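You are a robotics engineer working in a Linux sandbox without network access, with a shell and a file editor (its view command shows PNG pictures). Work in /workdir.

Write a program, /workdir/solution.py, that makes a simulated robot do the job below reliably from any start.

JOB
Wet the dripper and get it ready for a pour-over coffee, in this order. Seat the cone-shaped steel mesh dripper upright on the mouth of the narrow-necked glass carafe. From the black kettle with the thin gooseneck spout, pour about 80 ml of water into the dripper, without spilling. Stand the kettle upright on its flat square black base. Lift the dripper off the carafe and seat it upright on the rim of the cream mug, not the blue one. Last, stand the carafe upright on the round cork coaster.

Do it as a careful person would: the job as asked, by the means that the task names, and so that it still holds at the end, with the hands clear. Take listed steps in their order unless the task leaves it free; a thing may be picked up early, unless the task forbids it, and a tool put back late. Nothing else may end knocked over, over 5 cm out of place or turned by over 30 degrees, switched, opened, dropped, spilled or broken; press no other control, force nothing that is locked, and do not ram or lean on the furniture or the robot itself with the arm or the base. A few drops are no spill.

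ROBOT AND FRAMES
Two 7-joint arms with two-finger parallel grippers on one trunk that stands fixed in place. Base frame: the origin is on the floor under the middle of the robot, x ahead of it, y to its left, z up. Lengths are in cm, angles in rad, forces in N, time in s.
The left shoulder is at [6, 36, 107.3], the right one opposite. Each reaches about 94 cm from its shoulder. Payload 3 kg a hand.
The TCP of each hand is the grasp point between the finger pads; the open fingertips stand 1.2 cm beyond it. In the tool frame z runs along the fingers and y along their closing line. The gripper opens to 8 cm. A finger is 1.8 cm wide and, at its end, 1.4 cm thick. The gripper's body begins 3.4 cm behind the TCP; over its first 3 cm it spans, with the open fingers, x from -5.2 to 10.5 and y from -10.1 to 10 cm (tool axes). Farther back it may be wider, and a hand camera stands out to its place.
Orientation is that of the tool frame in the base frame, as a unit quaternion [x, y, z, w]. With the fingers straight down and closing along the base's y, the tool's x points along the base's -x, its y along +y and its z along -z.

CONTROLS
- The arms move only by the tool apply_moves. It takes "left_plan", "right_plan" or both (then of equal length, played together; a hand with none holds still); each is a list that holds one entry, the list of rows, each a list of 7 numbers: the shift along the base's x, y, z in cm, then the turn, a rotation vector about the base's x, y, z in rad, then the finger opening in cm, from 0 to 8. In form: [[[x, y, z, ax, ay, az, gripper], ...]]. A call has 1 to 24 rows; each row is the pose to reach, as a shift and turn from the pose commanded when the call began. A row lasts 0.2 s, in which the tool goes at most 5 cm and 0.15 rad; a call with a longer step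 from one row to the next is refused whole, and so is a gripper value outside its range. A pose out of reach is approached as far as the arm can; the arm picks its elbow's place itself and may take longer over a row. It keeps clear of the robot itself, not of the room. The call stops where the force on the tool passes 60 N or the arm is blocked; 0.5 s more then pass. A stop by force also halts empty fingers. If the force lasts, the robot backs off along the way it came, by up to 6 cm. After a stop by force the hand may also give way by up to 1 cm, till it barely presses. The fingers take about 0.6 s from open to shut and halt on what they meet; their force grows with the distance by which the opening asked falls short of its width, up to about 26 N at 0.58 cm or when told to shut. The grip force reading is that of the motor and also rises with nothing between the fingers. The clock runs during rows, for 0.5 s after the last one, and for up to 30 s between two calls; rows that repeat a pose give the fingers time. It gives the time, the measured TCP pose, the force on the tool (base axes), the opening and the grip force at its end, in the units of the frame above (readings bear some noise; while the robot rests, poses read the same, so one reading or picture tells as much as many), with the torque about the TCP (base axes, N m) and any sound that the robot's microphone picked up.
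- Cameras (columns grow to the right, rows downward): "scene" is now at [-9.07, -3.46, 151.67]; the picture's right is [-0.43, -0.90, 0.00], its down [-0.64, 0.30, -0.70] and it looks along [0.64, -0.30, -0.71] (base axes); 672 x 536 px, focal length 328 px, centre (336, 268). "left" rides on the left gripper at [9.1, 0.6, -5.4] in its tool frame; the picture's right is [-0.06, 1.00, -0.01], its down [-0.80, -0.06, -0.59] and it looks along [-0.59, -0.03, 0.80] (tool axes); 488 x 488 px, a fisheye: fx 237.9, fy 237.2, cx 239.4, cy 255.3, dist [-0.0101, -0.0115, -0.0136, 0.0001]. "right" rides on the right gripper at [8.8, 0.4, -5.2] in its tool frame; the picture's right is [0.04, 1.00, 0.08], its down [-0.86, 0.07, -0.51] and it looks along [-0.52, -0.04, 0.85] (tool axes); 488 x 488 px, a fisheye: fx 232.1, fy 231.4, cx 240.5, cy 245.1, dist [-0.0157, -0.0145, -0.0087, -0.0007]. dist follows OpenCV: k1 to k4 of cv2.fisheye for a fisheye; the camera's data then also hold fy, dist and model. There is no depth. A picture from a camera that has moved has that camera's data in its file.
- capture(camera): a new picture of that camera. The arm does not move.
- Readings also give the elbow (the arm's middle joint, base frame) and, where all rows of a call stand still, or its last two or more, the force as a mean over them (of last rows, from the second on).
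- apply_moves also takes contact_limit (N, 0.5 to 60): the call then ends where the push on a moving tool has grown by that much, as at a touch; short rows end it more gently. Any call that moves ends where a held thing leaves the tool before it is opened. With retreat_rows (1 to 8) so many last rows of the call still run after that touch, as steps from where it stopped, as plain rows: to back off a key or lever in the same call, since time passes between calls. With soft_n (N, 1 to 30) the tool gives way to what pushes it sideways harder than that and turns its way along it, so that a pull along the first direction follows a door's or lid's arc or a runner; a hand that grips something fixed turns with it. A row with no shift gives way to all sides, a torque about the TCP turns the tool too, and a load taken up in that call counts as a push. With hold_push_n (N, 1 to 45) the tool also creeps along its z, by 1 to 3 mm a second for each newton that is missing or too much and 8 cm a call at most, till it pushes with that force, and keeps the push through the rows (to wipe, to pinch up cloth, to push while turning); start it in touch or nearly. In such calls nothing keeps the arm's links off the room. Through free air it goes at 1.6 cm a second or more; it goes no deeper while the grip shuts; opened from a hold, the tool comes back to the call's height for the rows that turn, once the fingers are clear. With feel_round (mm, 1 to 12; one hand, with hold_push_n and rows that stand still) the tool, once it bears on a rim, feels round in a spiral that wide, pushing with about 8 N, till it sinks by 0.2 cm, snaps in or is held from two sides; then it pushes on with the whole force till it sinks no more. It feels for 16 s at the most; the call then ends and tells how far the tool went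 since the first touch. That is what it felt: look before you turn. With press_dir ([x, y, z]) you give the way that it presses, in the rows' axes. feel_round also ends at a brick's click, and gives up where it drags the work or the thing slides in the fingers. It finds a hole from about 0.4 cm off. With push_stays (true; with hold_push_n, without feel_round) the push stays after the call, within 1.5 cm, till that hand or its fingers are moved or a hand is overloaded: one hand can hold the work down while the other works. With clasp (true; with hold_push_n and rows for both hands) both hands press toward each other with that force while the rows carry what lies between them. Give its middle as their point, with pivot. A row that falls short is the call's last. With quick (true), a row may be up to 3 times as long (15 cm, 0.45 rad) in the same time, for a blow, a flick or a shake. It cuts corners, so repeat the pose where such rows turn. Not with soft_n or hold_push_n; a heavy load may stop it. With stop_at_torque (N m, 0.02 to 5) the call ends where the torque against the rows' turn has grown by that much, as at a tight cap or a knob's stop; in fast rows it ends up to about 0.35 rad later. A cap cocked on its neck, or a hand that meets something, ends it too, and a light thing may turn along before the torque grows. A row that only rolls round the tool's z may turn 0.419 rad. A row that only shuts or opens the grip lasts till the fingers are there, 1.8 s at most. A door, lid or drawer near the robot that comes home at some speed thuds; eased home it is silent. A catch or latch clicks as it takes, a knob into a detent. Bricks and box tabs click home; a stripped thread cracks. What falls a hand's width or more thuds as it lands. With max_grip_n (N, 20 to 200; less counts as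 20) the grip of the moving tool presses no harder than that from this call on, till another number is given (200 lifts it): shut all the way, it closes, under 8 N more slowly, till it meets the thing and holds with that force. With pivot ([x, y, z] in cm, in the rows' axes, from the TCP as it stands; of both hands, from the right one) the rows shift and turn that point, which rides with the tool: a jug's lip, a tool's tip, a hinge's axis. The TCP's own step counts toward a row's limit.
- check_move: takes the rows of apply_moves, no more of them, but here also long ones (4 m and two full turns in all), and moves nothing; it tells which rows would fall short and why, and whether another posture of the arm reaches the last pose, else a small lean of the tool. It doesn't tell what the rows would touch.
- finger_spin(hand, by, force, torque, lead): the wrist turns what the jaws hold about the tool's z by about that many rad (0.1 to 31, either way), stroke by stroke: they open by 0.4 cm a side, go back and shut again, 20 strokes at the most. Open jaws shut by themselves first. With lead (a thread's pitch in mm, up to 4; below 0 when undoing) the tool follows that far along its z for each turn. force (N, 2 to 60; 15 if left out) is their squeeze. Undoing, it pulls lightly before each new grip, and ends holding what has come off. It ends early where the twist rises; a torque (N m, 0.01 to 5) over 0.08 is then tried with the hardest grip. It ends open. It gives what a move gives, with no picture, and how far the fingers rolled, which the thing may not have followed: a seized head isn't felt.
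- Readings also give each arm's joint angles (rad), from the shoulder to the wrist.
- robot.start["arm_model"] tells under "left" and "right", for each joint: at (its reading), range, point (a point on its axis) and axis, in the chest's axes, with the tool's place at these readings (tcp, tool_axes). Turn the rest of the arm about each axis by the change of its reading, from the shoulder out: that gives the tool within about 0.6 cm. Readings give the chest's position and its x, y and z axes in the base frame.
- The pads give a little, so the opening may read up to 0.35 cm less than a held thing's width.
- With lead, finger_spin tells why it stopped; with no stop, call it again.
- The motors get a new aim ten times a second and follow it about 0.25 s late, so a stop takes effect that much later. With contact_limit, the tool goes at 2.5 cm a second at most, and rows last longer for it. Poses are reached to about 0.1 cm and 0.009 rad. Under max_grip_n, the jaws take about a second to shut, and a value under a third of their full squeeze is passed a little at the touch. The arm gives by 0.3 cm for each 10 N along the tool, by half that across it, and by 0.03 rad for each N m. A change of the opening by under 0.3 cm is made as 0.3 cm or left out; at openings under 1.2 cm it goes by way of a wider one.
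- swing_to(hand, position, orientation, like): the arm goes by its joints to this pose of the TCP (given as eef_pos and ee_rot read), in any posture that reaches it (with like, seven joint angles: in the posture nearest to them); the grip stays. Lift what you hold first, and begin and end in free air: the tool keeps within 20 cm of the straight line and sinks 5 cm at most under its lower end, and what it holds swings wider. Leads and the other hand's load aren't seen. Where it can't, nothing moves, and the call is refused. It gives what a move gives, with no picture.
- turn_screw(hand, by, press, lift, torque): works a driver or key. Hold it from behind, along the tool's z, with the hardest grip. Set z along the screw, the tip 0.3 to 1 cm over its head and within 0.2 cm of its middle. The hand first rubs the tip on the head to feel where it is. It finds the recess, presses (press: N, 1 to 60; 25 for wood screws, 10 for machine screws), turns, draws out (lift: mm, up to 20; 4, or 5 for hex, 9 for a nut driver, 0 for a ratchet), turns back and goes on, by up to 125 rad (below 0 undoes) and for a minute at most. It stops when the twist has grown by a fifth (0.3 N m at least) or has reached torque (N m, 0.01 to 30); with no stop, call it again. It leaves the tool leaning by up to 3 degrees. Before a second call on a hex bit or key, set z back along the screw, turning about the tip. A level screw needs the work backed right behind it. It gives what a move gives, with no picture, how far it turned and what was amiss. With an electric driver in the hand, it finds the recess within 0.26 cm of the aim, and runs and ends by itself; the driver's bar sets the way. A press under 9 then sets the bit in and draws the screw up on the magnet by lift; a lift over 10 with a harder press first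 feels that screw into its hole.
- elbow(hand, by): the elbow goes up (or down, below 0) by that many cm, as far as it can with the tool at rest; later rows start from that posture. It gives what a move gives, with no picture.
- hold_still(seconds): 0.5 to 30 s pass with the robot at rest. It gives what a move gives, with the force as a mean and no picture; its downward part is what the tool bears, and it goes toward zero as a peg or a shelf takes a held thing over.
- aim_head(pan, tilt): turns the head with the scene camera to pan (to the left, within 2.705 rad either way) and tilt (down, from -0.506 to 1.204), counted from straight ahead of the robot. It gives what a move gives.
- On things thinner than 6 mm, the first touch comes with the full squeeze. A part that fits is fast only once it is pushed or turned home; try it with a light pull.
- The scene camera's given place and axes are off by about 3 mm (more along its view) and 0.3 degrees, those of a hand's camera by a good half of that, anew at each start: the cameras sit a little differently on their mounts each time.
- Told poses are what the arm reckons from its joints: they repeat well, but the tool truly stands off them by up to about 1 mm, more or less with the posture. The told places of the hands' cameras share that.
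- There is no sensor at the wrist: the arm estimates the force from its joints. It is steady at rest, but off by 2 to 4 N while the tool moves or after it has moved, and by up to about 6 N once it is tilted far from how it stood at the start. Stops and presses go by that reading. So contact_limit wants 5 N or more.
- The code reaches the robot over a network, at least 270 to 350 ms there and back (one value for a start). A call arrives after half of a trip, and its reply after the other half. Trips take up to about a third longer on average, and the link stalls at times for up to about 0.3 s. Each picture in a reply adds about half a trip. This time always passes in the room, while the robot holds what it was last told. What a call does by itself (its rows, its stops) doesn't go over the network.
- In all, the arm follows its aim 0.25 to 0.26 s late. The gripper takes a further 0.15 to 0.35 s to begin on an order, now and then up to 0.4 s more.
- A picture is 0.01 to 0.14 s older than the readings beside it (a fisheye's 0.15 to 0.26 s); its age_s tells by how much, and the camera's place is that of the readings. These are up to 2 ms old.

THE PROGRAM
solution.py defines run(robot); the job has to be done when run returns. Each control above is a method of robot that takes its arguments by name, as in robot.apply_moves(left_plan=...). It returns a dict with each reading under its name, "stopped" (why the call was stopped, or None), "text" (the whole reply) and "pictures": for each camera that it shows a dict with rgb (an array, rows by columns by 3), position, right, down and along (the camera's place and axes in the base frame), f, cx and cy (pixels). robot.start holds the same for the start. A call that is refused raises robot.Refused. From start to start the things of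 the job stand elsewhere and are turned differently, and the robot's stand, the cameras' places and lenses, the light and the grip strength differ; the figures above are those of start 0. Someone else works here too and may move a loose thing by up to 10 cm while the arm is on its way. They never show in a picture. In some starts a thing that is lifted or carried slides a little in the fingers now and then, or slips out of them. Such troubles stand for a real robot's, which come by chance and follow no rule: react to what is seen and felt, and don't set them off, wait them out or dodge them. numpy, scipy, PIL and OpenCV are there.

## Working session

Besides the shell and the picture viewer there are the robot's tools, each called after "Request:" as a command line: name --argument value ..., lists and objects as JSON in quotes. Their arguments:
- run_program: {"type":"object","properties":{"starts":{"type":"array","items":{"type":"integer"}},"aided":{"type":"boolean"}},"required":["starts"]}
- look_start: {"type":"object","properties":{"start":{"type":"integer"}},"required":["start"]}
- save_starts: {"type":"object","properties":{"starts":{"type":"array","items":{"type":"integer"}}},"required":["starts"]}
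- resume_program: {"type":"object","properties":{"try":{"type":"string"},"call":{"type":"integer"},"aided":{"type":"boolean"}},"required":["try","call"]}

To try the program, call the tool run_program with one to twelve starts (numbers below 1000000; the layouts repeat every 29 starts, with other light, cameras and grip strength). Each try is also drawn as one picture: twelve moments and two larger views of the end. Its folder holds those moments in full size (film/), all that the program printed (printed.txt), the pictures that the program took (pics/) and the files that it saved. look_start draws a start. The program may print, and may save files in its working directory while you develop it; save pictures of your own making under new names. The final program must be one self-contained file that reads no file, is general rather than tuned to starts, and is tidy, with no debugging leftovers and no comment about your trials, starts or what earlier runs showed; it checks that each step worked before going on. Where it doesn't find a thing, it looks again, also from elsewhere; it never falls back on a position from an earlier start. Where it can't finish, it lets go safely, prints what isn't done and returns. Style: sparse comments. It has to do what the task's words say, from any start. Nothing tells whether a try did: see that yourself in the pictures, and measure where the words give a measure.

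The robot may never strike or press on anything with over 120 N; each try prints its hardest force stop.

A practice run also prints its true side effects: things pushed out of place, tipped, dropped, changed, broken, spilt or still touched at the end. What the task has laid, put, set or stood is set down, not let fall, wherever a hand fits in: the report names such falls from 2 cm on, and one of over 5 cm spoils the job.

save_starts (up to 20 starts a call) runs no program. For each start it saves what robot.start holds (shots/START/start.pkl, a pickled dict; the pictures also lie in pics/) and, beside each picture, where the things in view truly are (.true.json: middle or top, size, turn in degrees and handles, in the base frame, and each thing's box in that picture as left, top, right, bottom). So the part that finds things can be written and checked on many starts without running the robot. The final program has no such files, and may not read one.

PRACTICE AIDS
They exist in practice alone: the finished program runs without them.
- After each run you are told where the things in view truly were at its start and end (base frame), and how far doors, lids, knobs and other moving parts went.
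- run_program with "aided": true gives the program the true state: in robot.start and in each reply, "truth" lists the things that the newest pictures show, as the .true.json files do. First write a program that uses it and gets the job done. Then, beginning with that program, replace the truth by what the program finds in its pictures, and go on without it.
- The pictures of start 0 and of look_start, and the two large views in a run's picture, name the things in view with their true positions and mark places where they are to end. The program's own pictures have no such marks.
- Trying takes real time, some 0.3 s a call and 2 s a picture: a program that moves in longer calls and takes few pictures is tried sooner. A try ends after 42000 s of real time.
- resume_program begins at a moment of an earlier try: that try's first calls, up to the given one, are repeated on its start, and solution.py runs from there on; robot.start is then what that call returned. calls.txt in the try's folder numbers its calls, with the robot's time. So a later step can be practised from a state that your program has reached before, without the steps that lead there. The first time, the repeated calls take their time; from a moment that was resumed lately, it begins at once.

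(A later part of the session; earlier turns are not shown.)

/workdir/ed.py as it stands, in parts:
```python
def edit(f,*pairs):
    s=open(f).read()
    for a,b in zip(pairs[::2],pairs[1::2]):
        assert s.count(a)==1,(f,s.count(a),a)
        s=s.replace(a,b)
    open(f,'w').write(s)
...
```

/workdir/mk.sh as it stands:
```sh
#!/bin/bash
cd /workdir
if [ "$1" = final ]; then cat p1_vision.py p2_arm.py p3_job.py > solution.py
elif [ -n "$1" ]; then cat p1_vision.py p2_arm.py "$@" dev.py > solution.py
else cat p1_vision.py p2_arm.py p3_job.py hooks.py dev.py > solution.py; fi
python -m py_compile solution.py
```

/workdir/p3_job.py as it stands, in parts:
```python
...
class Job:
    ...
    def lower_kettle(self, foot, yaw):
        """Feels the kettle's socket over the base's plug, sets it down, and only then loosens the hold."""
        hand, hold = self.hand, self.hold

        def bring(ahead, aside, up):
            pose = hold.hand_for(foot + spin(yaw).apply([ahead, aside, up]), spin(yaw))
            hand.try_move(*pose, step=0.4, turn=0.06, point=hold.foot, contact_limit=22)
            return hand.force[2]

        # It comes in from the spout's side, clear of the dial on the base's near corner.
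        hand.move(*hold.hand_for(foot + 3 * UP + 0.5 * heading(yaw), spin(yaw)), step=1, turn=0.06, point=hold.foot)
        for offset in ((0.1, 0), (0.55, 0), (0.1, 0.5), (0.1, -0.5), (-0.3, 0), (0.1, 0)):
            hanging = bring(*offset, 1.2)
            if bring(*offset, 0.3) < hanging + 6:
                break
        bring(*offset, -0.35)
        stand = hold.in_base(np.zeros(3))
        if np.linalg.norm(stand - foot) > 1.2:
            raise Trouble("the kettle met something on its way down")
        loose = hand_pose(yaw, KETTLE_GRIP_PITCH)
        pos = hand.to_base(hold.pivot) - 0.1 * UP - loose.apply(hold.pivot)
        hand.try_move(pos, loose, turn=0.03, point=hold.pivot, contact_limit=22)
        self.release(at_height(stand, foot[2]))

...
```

```bash
cd /workdir && sed -n 1,420p p1_vision.py
```

```text
"""Wets a pour-over dripper: dripper onto carafe, pour, kettle onto base, dripper onto mug, carafe onto coaster."""
from collections import namedtuple
from copy import copy
from itertools import product

import cv2
import numpy as np
from scipy import ndimage
from scipy.optimize import least_squares
from scipy.spatial.transform import Rotation as Rot
from scipy.special import ndtr
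from scipy.stats import trim_mean

rad = np.radians
UP = np.array([0.0, 0.0, 1.0])

# The outline by which a thing is known: rough radius and height (cm), its kind of edge, the share that must show.
Shape = namedtuple("Shape", "radius height edge share")
SHAPES = {
    "dripper": Shape(5.675, 7.25, "line", 0.48),
    "carafe": Shape(3.32, 17.45, "glass", 0.5),
    "mug": Shape(3.875, 9.7, "band", 0.6),
    "coaster": Shape(5.135, 0.5, "step", 0.75),
    "kettle": Shape(5.13, 14.7, "line", 0.4),
    "base": Shape(8.2, 2.6, "step", 0.68),
}
# Kinds of edge: least width in pixels, width in cm, and the colour in which a line stands out.
GREY = np.full(3, 1 / 3)
EDGES = {"step": (2, 0, None), "line": (3, 0.45, GREY), "band": (4, 0.8, GREY), "dark": (4, 1.3, -GREY),
         "glass": (3, 0.4, np.array([-0.8, 0.2, 1.4]))}
BASE_HALF, BASE_HEIGHT = SHAPES["base"][:2]
WALL_SLOPE = rad(26)
WATER_RADIUS, WATER_OPACITY = 3.83, 0.4
# Profiles as (distance from the axis, height over the foot); they are scaled to the ring that is found.
SPOUT = ndimage.zoom([(10.4, 5.2), (11.0, 7.7), (11.4, 10.0), (12.0, 11.8), (12.9, 13.3), (13.8, 14.0), (14.7, 14.1)],
                     (7, 1), order=1)
SPOUT_TIP = np.array([16.1, 0.0, 13.85])
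HANDLES = {
    "dripper": np.array([(6.2, 5.9), (7.0, 5.8), (7.7, 5.7), (8.3, 5.3), (8.7, 4.5), (8.7, 3.3)]),
    "mug": np.array([(4.7, 8.3), (5.4, 8.3), (6.1, 8.2), (6.8, 7.9), (7.3, 7.2), (7.5, 6.0)]),
    "kettle": np.linspace((-6.0, 13.45), (-11.8, 13.3), 12),
}
# Upright cylinders that enclose a thing: distance from its axis, radius, bottom, top.
BULK = {
    "dripper": [(0, 5.6, 0, 7.4), (7.8, 1.4, 1, 6.2)],
    "carafe": [(0, 4.2, 0, 11.5), (0, 3.4, 11.5, 17.6)],
    "mug": [(0, 4.0, 0, 9.8), (5.4, 1.0, 1, 8.8), (7.2, 0.9, 1, 8.8)],
    "kettle": [(0, 7.7, 0, 18.1), (-10.5, 3.2, 4, 14.6), (12.5, 3.8, 2, 14.6)],
}
KETTLE_BODY, KETTLE_GRIP = BULK["kettle"][0], (-12.2, 1.3, 2, 15)
SLIDE_SLACK = {"dripper": [0.3, 0.1, 0.3, 0.03, 0.1, 0.05], "kettle": [0.3, 0.05, 0.2, 0.005, 0.1, 0.005]}
YAWS = rad(np.arange(0, 360, 2))
WORK_AREA = (18.0, 102.0, -92.0, 36.0)


# ---------------------------------------------------------------- geometry

def unit(v):
    return v / (np.linalg.norm(v, axis=-1, keepdims=True) + 1e-12)


def heading(angle):
    return np.stack([np.cos(angle), np.sin(angle), np.zeros_like(angle, float)], -1)


def bearing(v):
    return np.arctan2(v[1], v[0])


def wrap(angle):
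    return (angle + np.pi) % (2 * np.pi) - np.pi


def turns(n):
    return np.arange(n) * 2 * np.pi / n


def apart(a, b):
    return np.linalg.norm((np.asarray(a) - b)[..., :2], axis=-1)


def at_height(p, z):
    return np.array([p[0], p[1], z], float)


def around(p, reach):
    return p[0] - reach, p[0] + reach, p[1] - reach, p[1] + reach


def level_grid(area, z, step):
    x, y = np.meshgrid(np.arange(area[0], area[1], step), np.arange(area[2], area[3], step), indexing="ij")
    return np.stack([x, y, np.full_like(x, z)], -1).astype(np.float32)


def circle(centre, radius, lean=None, n=72):
    out, along = heading(turns(n)), heading(turns(n) + np.pi / 2)
    if lean is not None:
        out, along = lean.apply(out), lean.apply(along)
    return centre + radius * out, along


# ---------------------------------------------------------------- pictures

class View:
    """A hand camera's picture, with the hand itself masked out."""

    def __init__(self, picture, tcp, rot, opening, mount=np.zeros(6)):
        self.cam = picture
        self.tcp, self.rot = tcp, rot
        self.eye = np.asarray(picture["position"], np.float32)
        self.axes = np.array([picture["right"], picture["down"], picture["along"]], np.float32)
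        self.rgb = blur(np.asarray(picture["rgb"], np.float32), 0.6)
        self.clear = self._clear_pixels(opening)
        self.rgb *= np.clip(96 / self.rgb[self.clear > 0].mean(), 0.95, 3)
        self.remount(mount)

    def remount(self, mount):
        """Corrects the camera's pose by a shift and a turn in its own axes."""
        self.eye = (self.eye + mount[:3] @ self.axes).astype(np.float32)
        self.axes = Rot.from_rotvec(mount[3:] @ self.axes).apply(self.axes).astype(np.float32)

    def hide(self, points):
        hull = cv2.convexHull(np.round(self.project(points)).astype(np.int32))
        cv2.fillConvexPoly(self.clear, hull, 0)

    def _distortion(self, theta):
        t, k = np.minimum(theta, 1.25) ** 2, [float(c) for c in self.cam["dist"]]
        return 1 + t * (k[0] + t * (k[1] + t * (k[2] + t * k[3])))

    def _clear_pixels(self, opening):
        v, u = np.indices(self.rgb.shape[:2], np.float32)
        x, y = (u - self.cam["cx"]) / self.cam["f"], (v - self.cam["cy"]) / self.cam["fy"]
        r = theta = np.hypot(x, y) + 1e-6
        for _ in range(5):
            theta = r / self._distortion(theta)
        rays = np.stack([x / r * np.sin(theta), y / r * np.sin(theta), np.cos(theta)], -1)
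        rays = rays @ self.axes @ self.rot.as_matrix() + 1e-9
        eye = self.rot.inv().apply(self.eye - self.tcp)
        boxes = [((-3, -10.5, -10), (2.4, 10.5, -3.2))]
        for side in (-1, 1):
            inner = side * (opening / 2 - 0.2)
            boxes.append(((-1.2, inner, -1), (1.2, inner + side * 1.9, 1.5)))
            boxes.append(((-1.3, inner + side * 0.7, -3.5), (1.3, inner + side * 3, -0.8)))
        clear = r * self.cam["f"] < 0.47 * self.rgb.shape[0]
        for a, b in boxes:
            ta, tb = (a - eye) / rays, (b - eye) / rays
            clear &= np.maximum(np.minimum(ta, tb).max(-1), 0) > np.maximum(ta, tb).min(-1)
        return clear.astype(np.float32)

    def project(self, points):
        q = (points - self.eye) @ self.axes.T
        r = np.hypot(q[..., 0], q[..., 1]) + 1e-6
        theta = np.arctan2(r, q[..., 2])
        s = theta * self._distortion(theta) / r
        return np.stack([self.cam["cx"] + self.cam["f"] * s * q[..., 0],
                         self.cam["cy"] + self.cam["fy"] * s * q[..., 1]], -1) - 0.5

    def pixels(self, uv):
        """Colours at these pixels, and which of them show the room."""
        lead = uv.shape[:-1]
        grid = np.ascontiguousarray(uv.reshape(lead[0], -1, 2), np.float32)
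        return (cv2.remap(self.rgb, grid, None, cv2.INTER_LINEAR).reshape(*lead, 3),
                cv2.remap(self.clear, grid, None, cv2.INTER_NEAREST).reshape(lead) > 0)

    def look(self, points):
        return self.pixels(self.project(points))


def colours(views, points):
    found = [rgb[seen] for rgb, seen in (view.look(points) for view in views)]
    found = np.concatenate(found)
    return found if len(found) else np.full((1, 3), np.nan)


def saturation(rgb):
    return np.ptp(rgb, axis=-1) / (rgb.max(-1) + 15)


def blur(image, sigma):
    return cv2.GaussianBlur(image, (0, 0), sigma)


def table_height(views, low=55.0, high=95.0):
    """The level at which the pictures agree best."""
    def agreement(z, step):
        grid = level_grid((25, 80, -70, 25), z, step)
        total = squares = 0
        for view in views:
            rgb, seen = view.look(grid)
            grey = rgb.mean(-1)
            detail = blur(grey, 0.7) - blur(grey, 3)
            detail = seen * detail / np.sqrt(blur(detail ** 2, 4) + 1)
            total, squares = total + detail, squares + detail ** 2
        return (total ** 2 - squares).sum() / squares.sum()

    z = max(np.arange(low, high, 1.0), key=lambda z: agreement(z, 0.6))
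    # Flat things that lie on the table raise the best match a little.
    return max(np.arange(z - 1.4, z + 1.1, 0.2), key=lambda z: agreement(z, 0.3)) - 0.3


def edge_field(views, grid):
    """Edge directions (as doubled angles) of the pictures laid onto a level grid, and their cover."""
    field = np.zeros((3, *grid.shape[:2]), np.float32)
    for view in views:
        rgb, seen = view.look(grid)
        root = np.sqrt(rgb + 10)
        gx, gy = cv2.Sobel(root, -1, 0, 1), cv2.Sobel(root, -1, 1, 0)
        xx, yy, xy = (blur(np.einsum("ijk,ijk->ij", a, b), 0.7) for a, b in ((gx, gx), (gy, gy), (gx, gy)))
        steep = (view.eye[2] - grid[..., 2]) / np.linalg.norm(grid - view.eye, axis=-1)
        weight = seen * np.clip((steep - 0.45) / 0.4, 0, 1)
        gain = weight / (xx + yy + 3.0)
        field += [(xx - yy) * gain, 2 * xy * gain, weight]
    return field


def outline_match(field, points, normals, step):
    half = int(np.abs(points[:, :2]).max() / step) + 3
    cell = points[:, :2] / step + half
    low, part = np.floor(cell).astype(int), cell % 1
    kernels = np.zeros((3, 2 * half + 1, 2 * half + 1), np.float32)
    for kernel, value in zip(kernels, (np.cos(2 * normals), np.sin(2 * normals), 1.0)):
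        for i, j in np.ndindex(2, 2):
            share = np.abs((1 - i - part[:, 0]) * (1 - j - part[:, 1])) / len(points)
            np.add.at(kernel, (low[:, 0] + i, low[:, 1] + j), share * value)
    a, b, cover = (cv2.filter2D(f, -1, k, borderType=cv2.BORDER_CONSTANT) for f, k in zip(field, kernels))
    return (a + b) / (np.maximum(cover, 0.7) + 0.15)


def outline_search(views, area, heights, outlines, count, step=0.25):
    """The best places for level outlines, given as {label: (points, normal angles)}."""
    peaks = []
    for z in heights:
        grid = level_grid(area, z, step)
        field = edge_field(views, grid)
        for label, (points, normals) in outlines.items():
            score = outline_match(field, points, normals, step)
            top = (score >= cv2.dilate(score, np.ones((9, 9)))) & (score > 0.25)
            peaks += [(s, p.astype(float), label) for s, p in zip(score[top], grid[top])]
    best = []
    for peak in sorted(peaks, key=lambda peak: -peak[0]):
        if len(best) < count and all(apart(peak[1], other[1]) > 1.5 for other in best):
            best.append(peak)
    return best


def trace(view, points, tangents, edge, reach):
    """Finds the edge across each point of a curve: its pixel, the curve's normal, its contrast, whether seen."""
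    uv = view.project(points)
    along = view.project(points + 0.05 * tangents) - uv
    along = unit(along)
    across = along[:, ::-1] * [1, -1]
    per_cm = view.cam["f"] / np.linalg.norm(points - view.eye, axis=1).mean()
    least, width, tone = EDGES[edge]
    gap = max(least, round(width * per_cm))
    offsets = np.arange(-int(2 * reach) - gap - 1, int(2 * reach) + gap + 2) / 2
    line = uv[:, None] + offsets[:, None] * across[:, None]
    strips = [view.pixels(line + k * along[:, None]) for k in (-1.2, 0, 1.2)]
    root = np.sqrt(sum(rgb for rgb, _ in strips) / 3 + 10)
    if edge == "step":
        response = np.linalg.norm(root[:, 2 * gap:] - root[:, :-2 * gap], axis=-1)
    else:
        grey = root @ tone
        a, b = grey[:, 2 * gap:], grey[:, :-2 * gap]
        response = 2 * grey[:, gap:-gap] - a - b - 0.7 * np.abs(a - b)
    offsets = offsets[gap:-gap]
    k = 1 + (response * np.exp(-0.5 * (offsets / reach) ** 2))[:, 1:-1].argmax(1)
    before, peak, after = (response[np.arange(len(k)), k + d] for d in (-1, 0, 1))
    shift = np.clip((after - before) / np.maximum(2 * (2 * peak - before - after), 1e-6), -1, 1) / 2
    return uv + (offsets[k] + shift)[:, None] * across, across, peak, strips[1][1].all(1)


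def fit_curves(views, curves, start, slack, reaches=(4, 2.5, 1.5), faintest=0.25):
    """Fits curves(params, view) -> [(points, tangents, edge)] to the pictures; gives params and the share that fits."""
    start = params = np.array(start, float)
    for reach in reaches:
        found = [[trace(view, *curve, reach) for curve in curves(params, view)] for view in views]
        pixel, across, contrast, seen = (np.concatenate([f[k] for fs in found for f in fs]) for k in range(4))
        weight = seen * np.clip(contrast / 0.8, 0, 1)

        def misses(q):
            uv = np.concatenate([view.project(curve[0]) for view in views for curve in curves(q, view)])
            return ((uv - pixel) * across).sum(1)

        def residuals(change):
            miss, soft = weight * misses(params + change), 0.3 * reach
            return np.r_[np.sign(miss) * soft * np.sqrt(np.log1p((miss / soft) ** 2)), (params + change - start) / slack]

        params = params + least_squares(residuals, np.zeros_like(params), max_nfev=25).x
    good = seen & (contrast > faintest) & (np.abs(misses(params)) < 0.7 * reaches[-1])
    return params, good.sum() / max(seen.sum(), 0.5 * len(seen))


# ---------------------------------------------------------------- finding things

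class Thing:
    """Where a thing's ring (or top) is, its size, and the way its handle (the kettle's spout) points."""

    def __init__(self, name, top, radius, quality):
        self.name, self.top, self.radius, self.quality = name, np.array(top, float), radius, quality
        self.height, self.yaw = SHAPES[name].height, 0.0

    @property
    def foot(self):
        return self.top - self.height * UP

    @property
    def scale(self):
        shape = SHAPES[self.name]
        return np.array([self.radius / shape.radius, self.height / shape.height])

    def points(self, profile, yaw=None):
        out, up = (np.atleast_2d(profile) * self.scale).T
        return self.foot + out[:, None] * heading(self.yaw if yaw is None else yaw) + up[:, None] * UP


def clearance(points, things):
    """The least distance between these points and the things."""
    least = 10.0
    for thing in things:
        for out, radius, bottom, top in BULK.get(thing.name, []):
            low, high = thing.points([(out, bottom), (out, top)])
            above = np.maximum(points[..., 2] - high[2], low[2] - points[..., 2])
            least = min(least, np.maximum(apart(points, low) - radius * thing.scale[0], above).min())
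    return least


def facing(views, point, count=4):
    """The views that look down on a point most steeply."""
    def steepness(view):
        return -unit(point - view.eye)[2] * view.look(circle(point, 4.0, n=12)[0])[1].mean()
    ranked = sorted(views, key=steepness, reverse=True)[:count]
    return ranked[:2] + [view for view in ranked[2:] if steepness(view) > 0.65]


def fit_ring(views, name, top, radius, known_size=False):
    slack = [3, 3, 0.002, 0.05] if known_size else [3, 3, 3, 1]
    zoom = max(1.0, 22 / max(np.linalg.norm(view.eye - top) for view in views))
    q, quality = fit_curves(views, lambda q, _: [(*circle(q[:3], q[3]), SHAPES[name].edge)], [*top, radius], slack,
                            zoom * np.array([4, 2.5, 1.5]))
    return Thing(name, q[:3], q[3], quality)


def disc_support(views, centre, radius):
    return fit_curves(views, lambda q, _: [(*circle(q[:3], q[3]), "step")], [*centre, radius],
                      [0.05, 0.05, 0.1, 0.1], (2.5, 1.5))[1]


def ramp(value, bad, good):
    return float(np.clip(np.nan_to_num((value - bad) / (good - bad)), 0, 1))


def likeness(views, thing, floors):
    """How much a ring looks like the thing that it is taken for, from 0 to 1."""
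    shape, top, radius = SHAPES[thing.name], thing.top, thing.radius
    size = radius / shape.radius
    misfit = min(abs(top[2] - floor - size * shape.height) for floor in floors) / (0.6 + 0.05 * shape.height)
    score = thing.quality * ramp(abs(size - 0.97), 0.17, 0.1) * ramp(misfit, 2.5, 1)
    inside = colours(views, np.concatenate([circle(top, k * radius)[0] for k in (0.5, 0.65, 0.8)]))
    fill, rim = np.median(inside, 0), np.median(colours(views, circle(top, radius)[0]), 0)
    if thing.name == "dripper":
        return score * ramp(saturation(fill), 0.4, 0.22) * ramp(fill.mean(), 30, 55) * ramp(rim.mean(), 75, 115) \
            * ramp(rim.mean() / fill.mean(), 0.8, 1.15)
    if thing.name == "mug":
        return score * ramp(rim.mean(), 130, 175) * ramp(rim[0] / rim[2], 0.85, 0.97) \
            * ramp(rim.mean() / fill.mean(), 0.95, 1.15) * ramp(saturation(fill), 0.5, 0.32)
    if thing.name == "coaster":
        return score * ramp(fill[0] / fill[2], 1.05, 1.25) * ramp(fill[1] / fill[0], 0.6, 0.72) \
            * ramp(inside.mean(1).std() / fill.mean(), 0.3, 0.14)
    if thing.name == "carafe":
        bottom = disc_support(views, top - 16.6 * size * UP, 3.9 * size)
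        return score ** 0.7 * ramp(bottom, 0.3, 0.7) * ramp(saturation(fill), 0.1, 0.3) * ramp(fill.mean(), 35, 65)
    knob = disc_support(views, top + 2.8 * size * UP, 2.0 * size)
    return score ** 0.7 * ramp(knob, 0.3, 0.7) * ramp(fill.mean(), 170, 120) * ramp(saturation(fill), 0.5, 0.32)


def standing_out(views, thing, profile, aside, contrast):
    """For each of the YAWS, how a handle turned that way would stand out from what lies to both sides of it."""
    points = np.array([thing.points(profile, yaw) for yaw in YAWS])
    side = aside * heading(YAWS + np.pi / 2)[:, None]
    total = count = 0
    for view in views:
        (mid, seen), (a, _), (b, _) = (view.look(points + k * side) for k in (0, -1, 1))
        mid, a, b = (np.log(rgb + 20) for rgb in (mid, a, b))
        total = total + (seen * np.clip(np.minimum(contrast(mid, a), contrast(mid, b)) - 0.05, 0, 0.3)).mean(1)
        count = count + seen.mean(1)
    return ndimage.gaussian_filter1d(total / (count + 0.5), 1.0, mode="wrap")


def handle_yaw(views, thing, before=None):
    """The direction of a thing's handle; for the kettle, that of the spout opposite."""
    def darker(mid, beside):
        return beside.max(-1) - mid.max(-1)

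    def spout(q, _):
        points = thing.points(SPOUT[14:], q[0])
        return [(points, unit(np.gradient(points, axis=0)), "dark")]

    if thing.name == "dripper":
        score = standing_out(views, thing, HANDLES["dripper"], 1.2, darker)
    elif thing.name == "mug":
        score = standing_out(views, thing, HANDLES["mug"], 1.2, lambda mid, beside: mid.min(-1) - beside.min(-1))
    else:
        score = standing_out(views, thing, HANDLES["kettle"], 1.7, lambda mid, beside: np.abs(mid - beside).max(-1))
        score *= standing_out(views, thing, SPOUT[5:], 1.2, darker)
    if before is not None:
        score[np.abs(wrap(YAWS - before.yaw)) < rad(25)] *= 2
    yaw = YAWS[score.argmax()]
    return wrap(fit_curves(views, spout, [yaw], [0.1])[0][0] if thing.name == "kettle" else yaw)


def square(half, yaw, n=40):
    normals = np.repeat(yaw + turns(4), n)
    along = heading(normals + np.pi / 2)
    return half * (heading(normals) + np.tile(np.linspace(-0.85, 0.85, n), 4)[:, None] * along), normals


def fit_base(views, top, half, yaw, known_size=False):
    def outline(q, view):
        points, normals = square(q[3], q[4], 18)
        wall_shows = heading(normals - q[4] + yaw) @ (view.eye - top) > half
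```

```bash
cd /workdir && sed -n 420,650p p1_vision.py; cat sumr.sh; cat t41.py; cat ed.py
```

```text
        wall_shows = heading(normals - q[4] + yaw) @ (view.eye - top) > half
        points = q[:3] + points - np.where(wall_shows, 0.85, 0.1)[:, None] * BASE_HEIGHT * UP
        return [(points, heading(normals + np.pi / 2), "step")]

    q, quality = fit_curves(views, outline, [*top, half, yaw], [3, 3, 0.002, 0.01 if known_size else 1, 1],
                            faintest=0.7 if known_size else 0.25)
    base = Thing("base", q[:3], q[3], quality)
    base.yaw = q[4]
    return base


def find_base(views, area, table):
    outlines = {(half, yaw): square(half, yaw) for half in BASE_HALF * np.arange(0.88, 1.1, 0.04)
                for yaw in rad(np.arange(0, 90, 4.5))}
    found = []
    for _, top, (half, yaw) in outline_search(views, area, [table + 0.8 * BASE_HEIGHT], outlines, 8, 0.4):
        near = facing(views, top)
        base = fit_base(near, at_height(top, table + BASE_HEIGHT * half / BASE_HALF), half, yaw)
        fill = colours(near, np.concatenate([base.top + square(k * base.radius, base.yaw)[0] for k in (0.4, 0.6, 0.8)]))
        beside = colours(near, at_height(base.top, table) + square(1.3 * base.radius, base.yaw)[0])
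        dark = np.mean(fill.max(-1) < 0.7 * np.median(beside.max(-1)))
        plug = disc_support(near, base.top + 0.3 * UP, 0.2 * base.radius)
        base.quality *= ramp(dark, 0.4, 0.8) * ramp(plug, 0.25, 0.6)
        found.append(base)
    return found


def find(views, name, area, floors, like=None):
    """The best match for a thing that stands on one of these levels, or None; like gives its size."""
    shape = SHAPES[name]
    if name == "base":
        found = find_base(views, area, floors[0])
    else:
        radii = [like.radius] if like else shape.radius * np.arange(0.86, 1.1, 0.03)
        sizes = np.linspace(0.87, 1.07, 2 + int(shape.height / 3)) if shape.height > 3 else np.ones(1)
        heights = np.add.outer(floors, [like.height] if like else sizes * shape.height).ravel()
        outlines = {r: (r * heading(turns(180)), turns(180)) for r in radii}
        found = []
        for _, top, radius in outline_search(views, area, heights, outlines, 30 if name == "carafe" else 10):
            near = facing(views, top)
            thing = fit_ring(near, name, top, radius, known_size=bool(like))
            thing.quality = likeness(near, thing, floors)
            found.append(thing)
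    best = max(found, key=lambda thing: thing.quality, default=None)
    if best is None or best.quality < shape.share:
        return None
    best.height = like.height if like else best.top[2] - floors[0]
    if name in HANDLES:
        best.yaw = handle_yaw(facing(views, best.top, 6), best, like)
    return best


def confirm(views, thing):
    """The thing with its place refined, or None if it is no longer about there."""
    if thing.name == "base":
        seen = fit_base(views, thing.top, thing.radius, thing.yaw, known_size=True)
    else:
        seen = fit_ring(views, thing.name, thing.top, thing.radius, known_size=True)
        seen.yaw = thing.yaw
    seen.height = thing.height
    return seen if seen.quality > SHAPES[thing.name].share and apart(seen.top, thing.top) < 1.0 else None


def note_if_raised(views, thing):
    """Corrects the place of a thing that stands clearly higher than it was taken to."""
    free = fit_ring(views, thing.name, thing.top + 0.6 * UP, thing.radius)
    if free.top[2] > thing.top[2] + 0.65 and free.quality > thing.quality + 0.1:
        thing.top = free.top


def calibrate(views, things):
    """Refines the rings together with the way the camera sits on its bracket."""
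    def curves(q, view):
        back = Rot.from_rotvec(-q[3:6] @ view.axes)
        rings = [circle(ring[:3], ring[3], n=48) for ring in q[6:].reshape(-1, 4)]
        return [(view.eye + back.apply(points - view.eye - q[:3] @ view.axes), along, SHAPES[thing.name].edge)
                for thing, (points, along) in zip(things, rings) if -unit(thing.top - view.eye)[2] > 0.55]

    start = np.concatenate([np.zeros(6)] + [[*thing.top, thing.radius] for thing in things])
    views = [view for view in views if curves(start, view)]
    q, _ = fit_curves(views, curves, start, [0.05] * 3 + [0.001] * 3 + [1.0] * (len(start) - 6), (4, 2.5, 1.5, 1.5))
    for thing, ring in zip(things, q[6:].reshape(-1, 4)):
        thing.top, thing.radius = ring[:3], ring[3]
    return q[:6]


# ---------------------------------------------------------------- things in the hand

def near_arc(eye, radius, z, half):
    angles = bearing(eye) + np.linspace(-half, half, 24)
    return radius * heading(angles) + z * UP, heading(angles + np.pi / 2), "step"


def flanks(eye, low, high):
    """The two outlines of a cone between two (radius, height) pairs."""
    slope = (high[0] - low[0]) / (high[1] - low[1])
    half = np.arccos(np.clip((low[0] + slope * (eye[2] - low[1])) / np.hypot(*eye[:2]), -1, 1))
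    ends = [[r * heading(bearing(eye) + side) + z * UP for r, z in (low, high)] for side in (-half, half)]
    return [(np.linspace(a, b, 14), np.tile(unit(b - a), (14, 1)), "step") for a, b in ends]


def outlines_of(name, eye):
    """The curves by which a thing shows from this place, in its own unscaled frame."""
    radius, height = SHAPES[name][:2]
    if name == "dripper":
        return [(*circle(height * UP, radius, n=48), "line"), near_arc(eye, 5.1, 0.1, 1.7),
                *flanks(eye, (2.75, 2.0), (4.95, 6.2))]
    if name == "carafe":
        return [near_arc(eye, 3.9, 0.3, 1.5), *flanks(eye, (4.15, 2.0), (4.1, 7.0))]
    if name == "mug":
        return [near_arc(eye, 3.7, 0.1, 1.4), *flanks(eye, (3.9, 1.0), (4.0, 5.0))]
    body = [near_arc(eye, 7.15, 0.1, 1.1), *flanks(eye, (7.7, 3.0), (5.55, 12.0))]
    spout = np.insert(SPOUT, 1, 0, axis=1)
    return body if eye[0] < -abs(eye[1]) else body + [(spout, unit(np.gradient(spout, axis=0)), "dark")]


def stands_as_noted(view, thing):
    """Whether a picture from the side shows a thing at its noted place."""
    scale = thing.scale[[0, 0, 1]]
    outlines = [curve for curve in outlines_of(thing.name, (view.eye - thing.foot) / scale) if curve[2] == "step"]
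    shift, share = fit_curves([view], lambda q, _: [(thing.foot + q + p * scale, *rest) for p, *rest in outlines],
                              np.zeros(3), 0.2, (6, 4, 2.5), faintest=0.7)
    return share > 0.58 and np.linalg.norm(shift) < 1.2


class Hold:
    """How a thing sits in a hand. Its frame has the origin at its foot and x toward its handle or spout."""

    def __init__(self, arm, thing, sag=np.zeros(6), pivot=np.zeros(3)):
        self.arm, self.thing, self.pivot = arm, thing, pivot
        self.foot = arm.to_tool(thing.foot)
        self.turn = arm.rot.inv() * Rot.from_rotvec(thing.yaw * UP)
        self.scale = thing.scale[[0, 0, 1]]
        self.first = self._slid(np.asarray(sag, float))
        self.reset()

    def reset(self):
        self.foot, self.turn = self.first

    @property
    def rot(self):
        return self.arm.rot * self.turn

    def in_tool(self, points):
        return self.foot + self.turn.apply(points * self.scale)

    def in_base(self, points):
        return self.arm.to_base(self.in_tool(points))

    def hand_for(self, place, rot, point=np.zeros(3)):
        """The hand's pose that brings a point of the thing to this place, with the thing turned so."""
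        hand = rot * self.turn.inv()
        return place - hand.apply(self.in_tool(point)), hand

    def _slid(self, slide):
        turn = Rot.from_rotvec(slide[3:])
        return self.pivot + slide[:3] + turn.apply(self.foot - self.pivot), turn * self.turn

    def slide(self, slide):
        self.foot, self.turn = self._slid(slide)

    def shift_of(self, point, slide):
        foot, turn = self._slid(slide)
        return np.linalg.norm(foot + turn.apply(point * self.scale) - self.in_tool(point))

    def measure(self, view, pitches, reaches, faintest=0.25):
        """How the thing has slid, sought from these turns about the closing line, and the share that fits."""
        def curves(slide, _):
            foot, turn = self._slid(slide)
            return [(self.arm.to_base(foot + turn.apply(points * self.scale)), (self.arm.rot * turn).apply(along), edge)
                    for points, along, edge in outlines]

        eye = self.turn.inv().apply(self.arm.to_tool(view.eye) - self.foot) / self.scale
        outlines = outlines_of(self.thing.name, eye)
        fits = [fit_curves([view], curves, [0, 0, 0, 0, pitch, 0], SLIDE_SLACK[self.thing.name], reaches, faintest)
                for pitch in pitches]
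        return max(fits, key=lambda fit: fit[1])

    def hide_in(self, view, parts=None):
        for out, radius, bottom, top in parts or BULK[self.thing.name]:
            rings = [circle(np.array([out, 0, z]), radius, n=24)[0] for z in (bottom, top)]
            view.hide(self.in_base(np.concatenate(rings)))
        return view


# ---------------------------------------------------------------- water

class Gauge:
    """Tells the water that has come into the carafe from the rise of the far edge of its surface."""

    def __init__(self, views, carafe, poured):
        radius = WATER_RADIUS * carafe.scale[1]
        self.area, self.poured = np.pi * radius ** 2, poured
        self.heights = np.arange(-0.4, 7.0, 0.04)
        arc = radius * heading(bearing(carafe.top - views[0].eye) + np.linspace(-0.85, 0.85, 31))
        self.points = carafe.foot + arc + self.heights[:, None, None] * UP
        self.beside = np.concatenate([circle(carafe.foot, k * radius)[0] for k in (1.7, 2.1, 2.5)])
        self.light = views[0].look(self.beside)[0]
        self.before = np.mean([self._strip(view) for view in views], 0)

        profile = trim_mean(self.before, 0.2, axis=1)
        blue = profile @ [-1.0, 0.3, 0.7]
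        drop = -ndimage.gaussian_filter1d(blue, 2, order=1)
        edge = self.heights[np.argmax(drop * np.exp(-0.5 * (self.heights - 1.6 - poured / self.area) ** 2))]
        near = np.abs(self.heights - edge) < 0.9
        self.start, self.softness = least_squares(
            lambda q: (q[2] * ndtr((q[0] - self.heights) / q[1]) + q[3] - blue)[near], [edge, 0.2, 20, blue.mean()],
            bounds=([edge - 0.4, 0.08, 0, -300], [edge + 0.4, 0.4, 300, 300])).x[:2]
        tint, dry = np.polyfit(self._below(0)[near], profile[near], 1)
        self.contrast = np.linalg.norm(tint)
        first_dry = np.searchsorted(self.heights[:-1], self.start + 2 * self.softness)
        behind = self.before[np.maximum(np.arange(len(self.heights)), first_dry)]
        self.tint = tint - WATER_OPACITY * (behind - dry)

    def _strip(self, view):
        return view.look(self.points)[0] * np.median((self.light + 5) / (view.look(self.beside)[0] + 5), 0)

    def _below(self, rise):
        return ndtr((self.start + rise - self.heights) / self.softness)

    def read(self, view):
        """The water poured so far, in ml."""
        strength = (self.tint ** 2).sum((1, 2))
        wet = ((self._strip(view) - self.before) * self.tint).sum((1, 2)) / strength
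        weight = np.sqrt(np.minimum(strength / strength[0], 1))

        def misfit(q):
            return np.r_[weight * (q[1] * (self._below(q[0]) - self._below(0)) - wet), 1.5 * (q[1] - 1)]

        rise = min(np.arange(0, 4.5, 0.1), key=lambda h: np.sum(misfit([h, 1]) ** 2))
        return self.poured + self.area * least_squares(misfit, [rise, 1]).x[0]
#!/bin/bash
for d in runs/$1_*; do echo "== $d $(tail -1 $d/log.txt | cut -d' ' -f1,2)"; grep -E "POURED|TROUBLE|NOT AS|UNCONF|sound" $d/log.txt | sed 's/  */ /g' | cut -c1-130 | head -${2:-8}; grep -E "SEAT" $d/log.txt | grep -v inf | sed 's/  */ /g' | awk '{printf "%s:%s ", substr($5,1,3), $6} END {print ""}'; done
from D import *
for d in sorted(glob.glob(sys.argv[1])):
    L=pickle.load(open(d+'/log.pkl','rb')); C=pickle.load(open(d+'/calls.pkl','rb'))
    p=[p for p in L if p['tag']=='put_kettle'][0]; e=[q for q in L if q['n']>p['n']][1]; b=np.array(p['T']['kettle base_top']['top'])
    f,R,s,pitch=kframe(p['now']['gooseneck kettle']); Y=spin(bearing(R.apply([1,0,0]))).inv(); fe,Re,_,_=kframe(e['T']['gooseneck kettle'])
    print(d[14:],'hover',Y.apply(f-b),'pitch %.1f'%np.degrees(pitch),'end',Y.apply(fe-b),'dyaw %.0f'%np.degrees(bearing((Y*Re).apply([1,0,0]))),'dist %.0f'%apart(b,[6,-36,0]))
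    for n,r in C:
        if p['n']-1<=n<=p['n']+5 and d[14:] in sys.argv[2:]:
            a=Rot.from_quat(r['right_ee_rot']); print('   ',n,'t%.1f'%r['t'],Y.apply(r['right_eef_pos']-b),'hp %.0f'%np.degrees(np.arcsin(-a.apply(UP)[2])),Y.apply(r['right_wrist_force']).round(1),Y.apply(r['right_torque']),np.array(r['right_joint angles']))
def edit(f,*pairs):
    s=open(f).read()
    for a,b in zip(pairs[::2],pairs[1::2]):
        assert s.count(a)==1,(f,s.count(a),a)
        s=s.replace(a,b)
    open(f,'w').write(s)
def between(f,a,b,new):
    s=open(f).read(); i=s.index(a); j=s.index(b,i)
    open(f,'w').write(s[:i]+new+s[j:])
```

```bash
cd /workdir && python - <<'E'
from ed import *
edit('p3_job.py',"""            hanging = bring(*offset, 1.2)
            if bring(*offset, 0.3) < hanging + 6:
                break
""","""            hanging = bring(*offset, 2.0)
            if bring(*offset, 0.3) < hanging + 6:
                break
            bring(*offset, 2.0)
""")
E
./mk.sh
```

```text
(no output)
```

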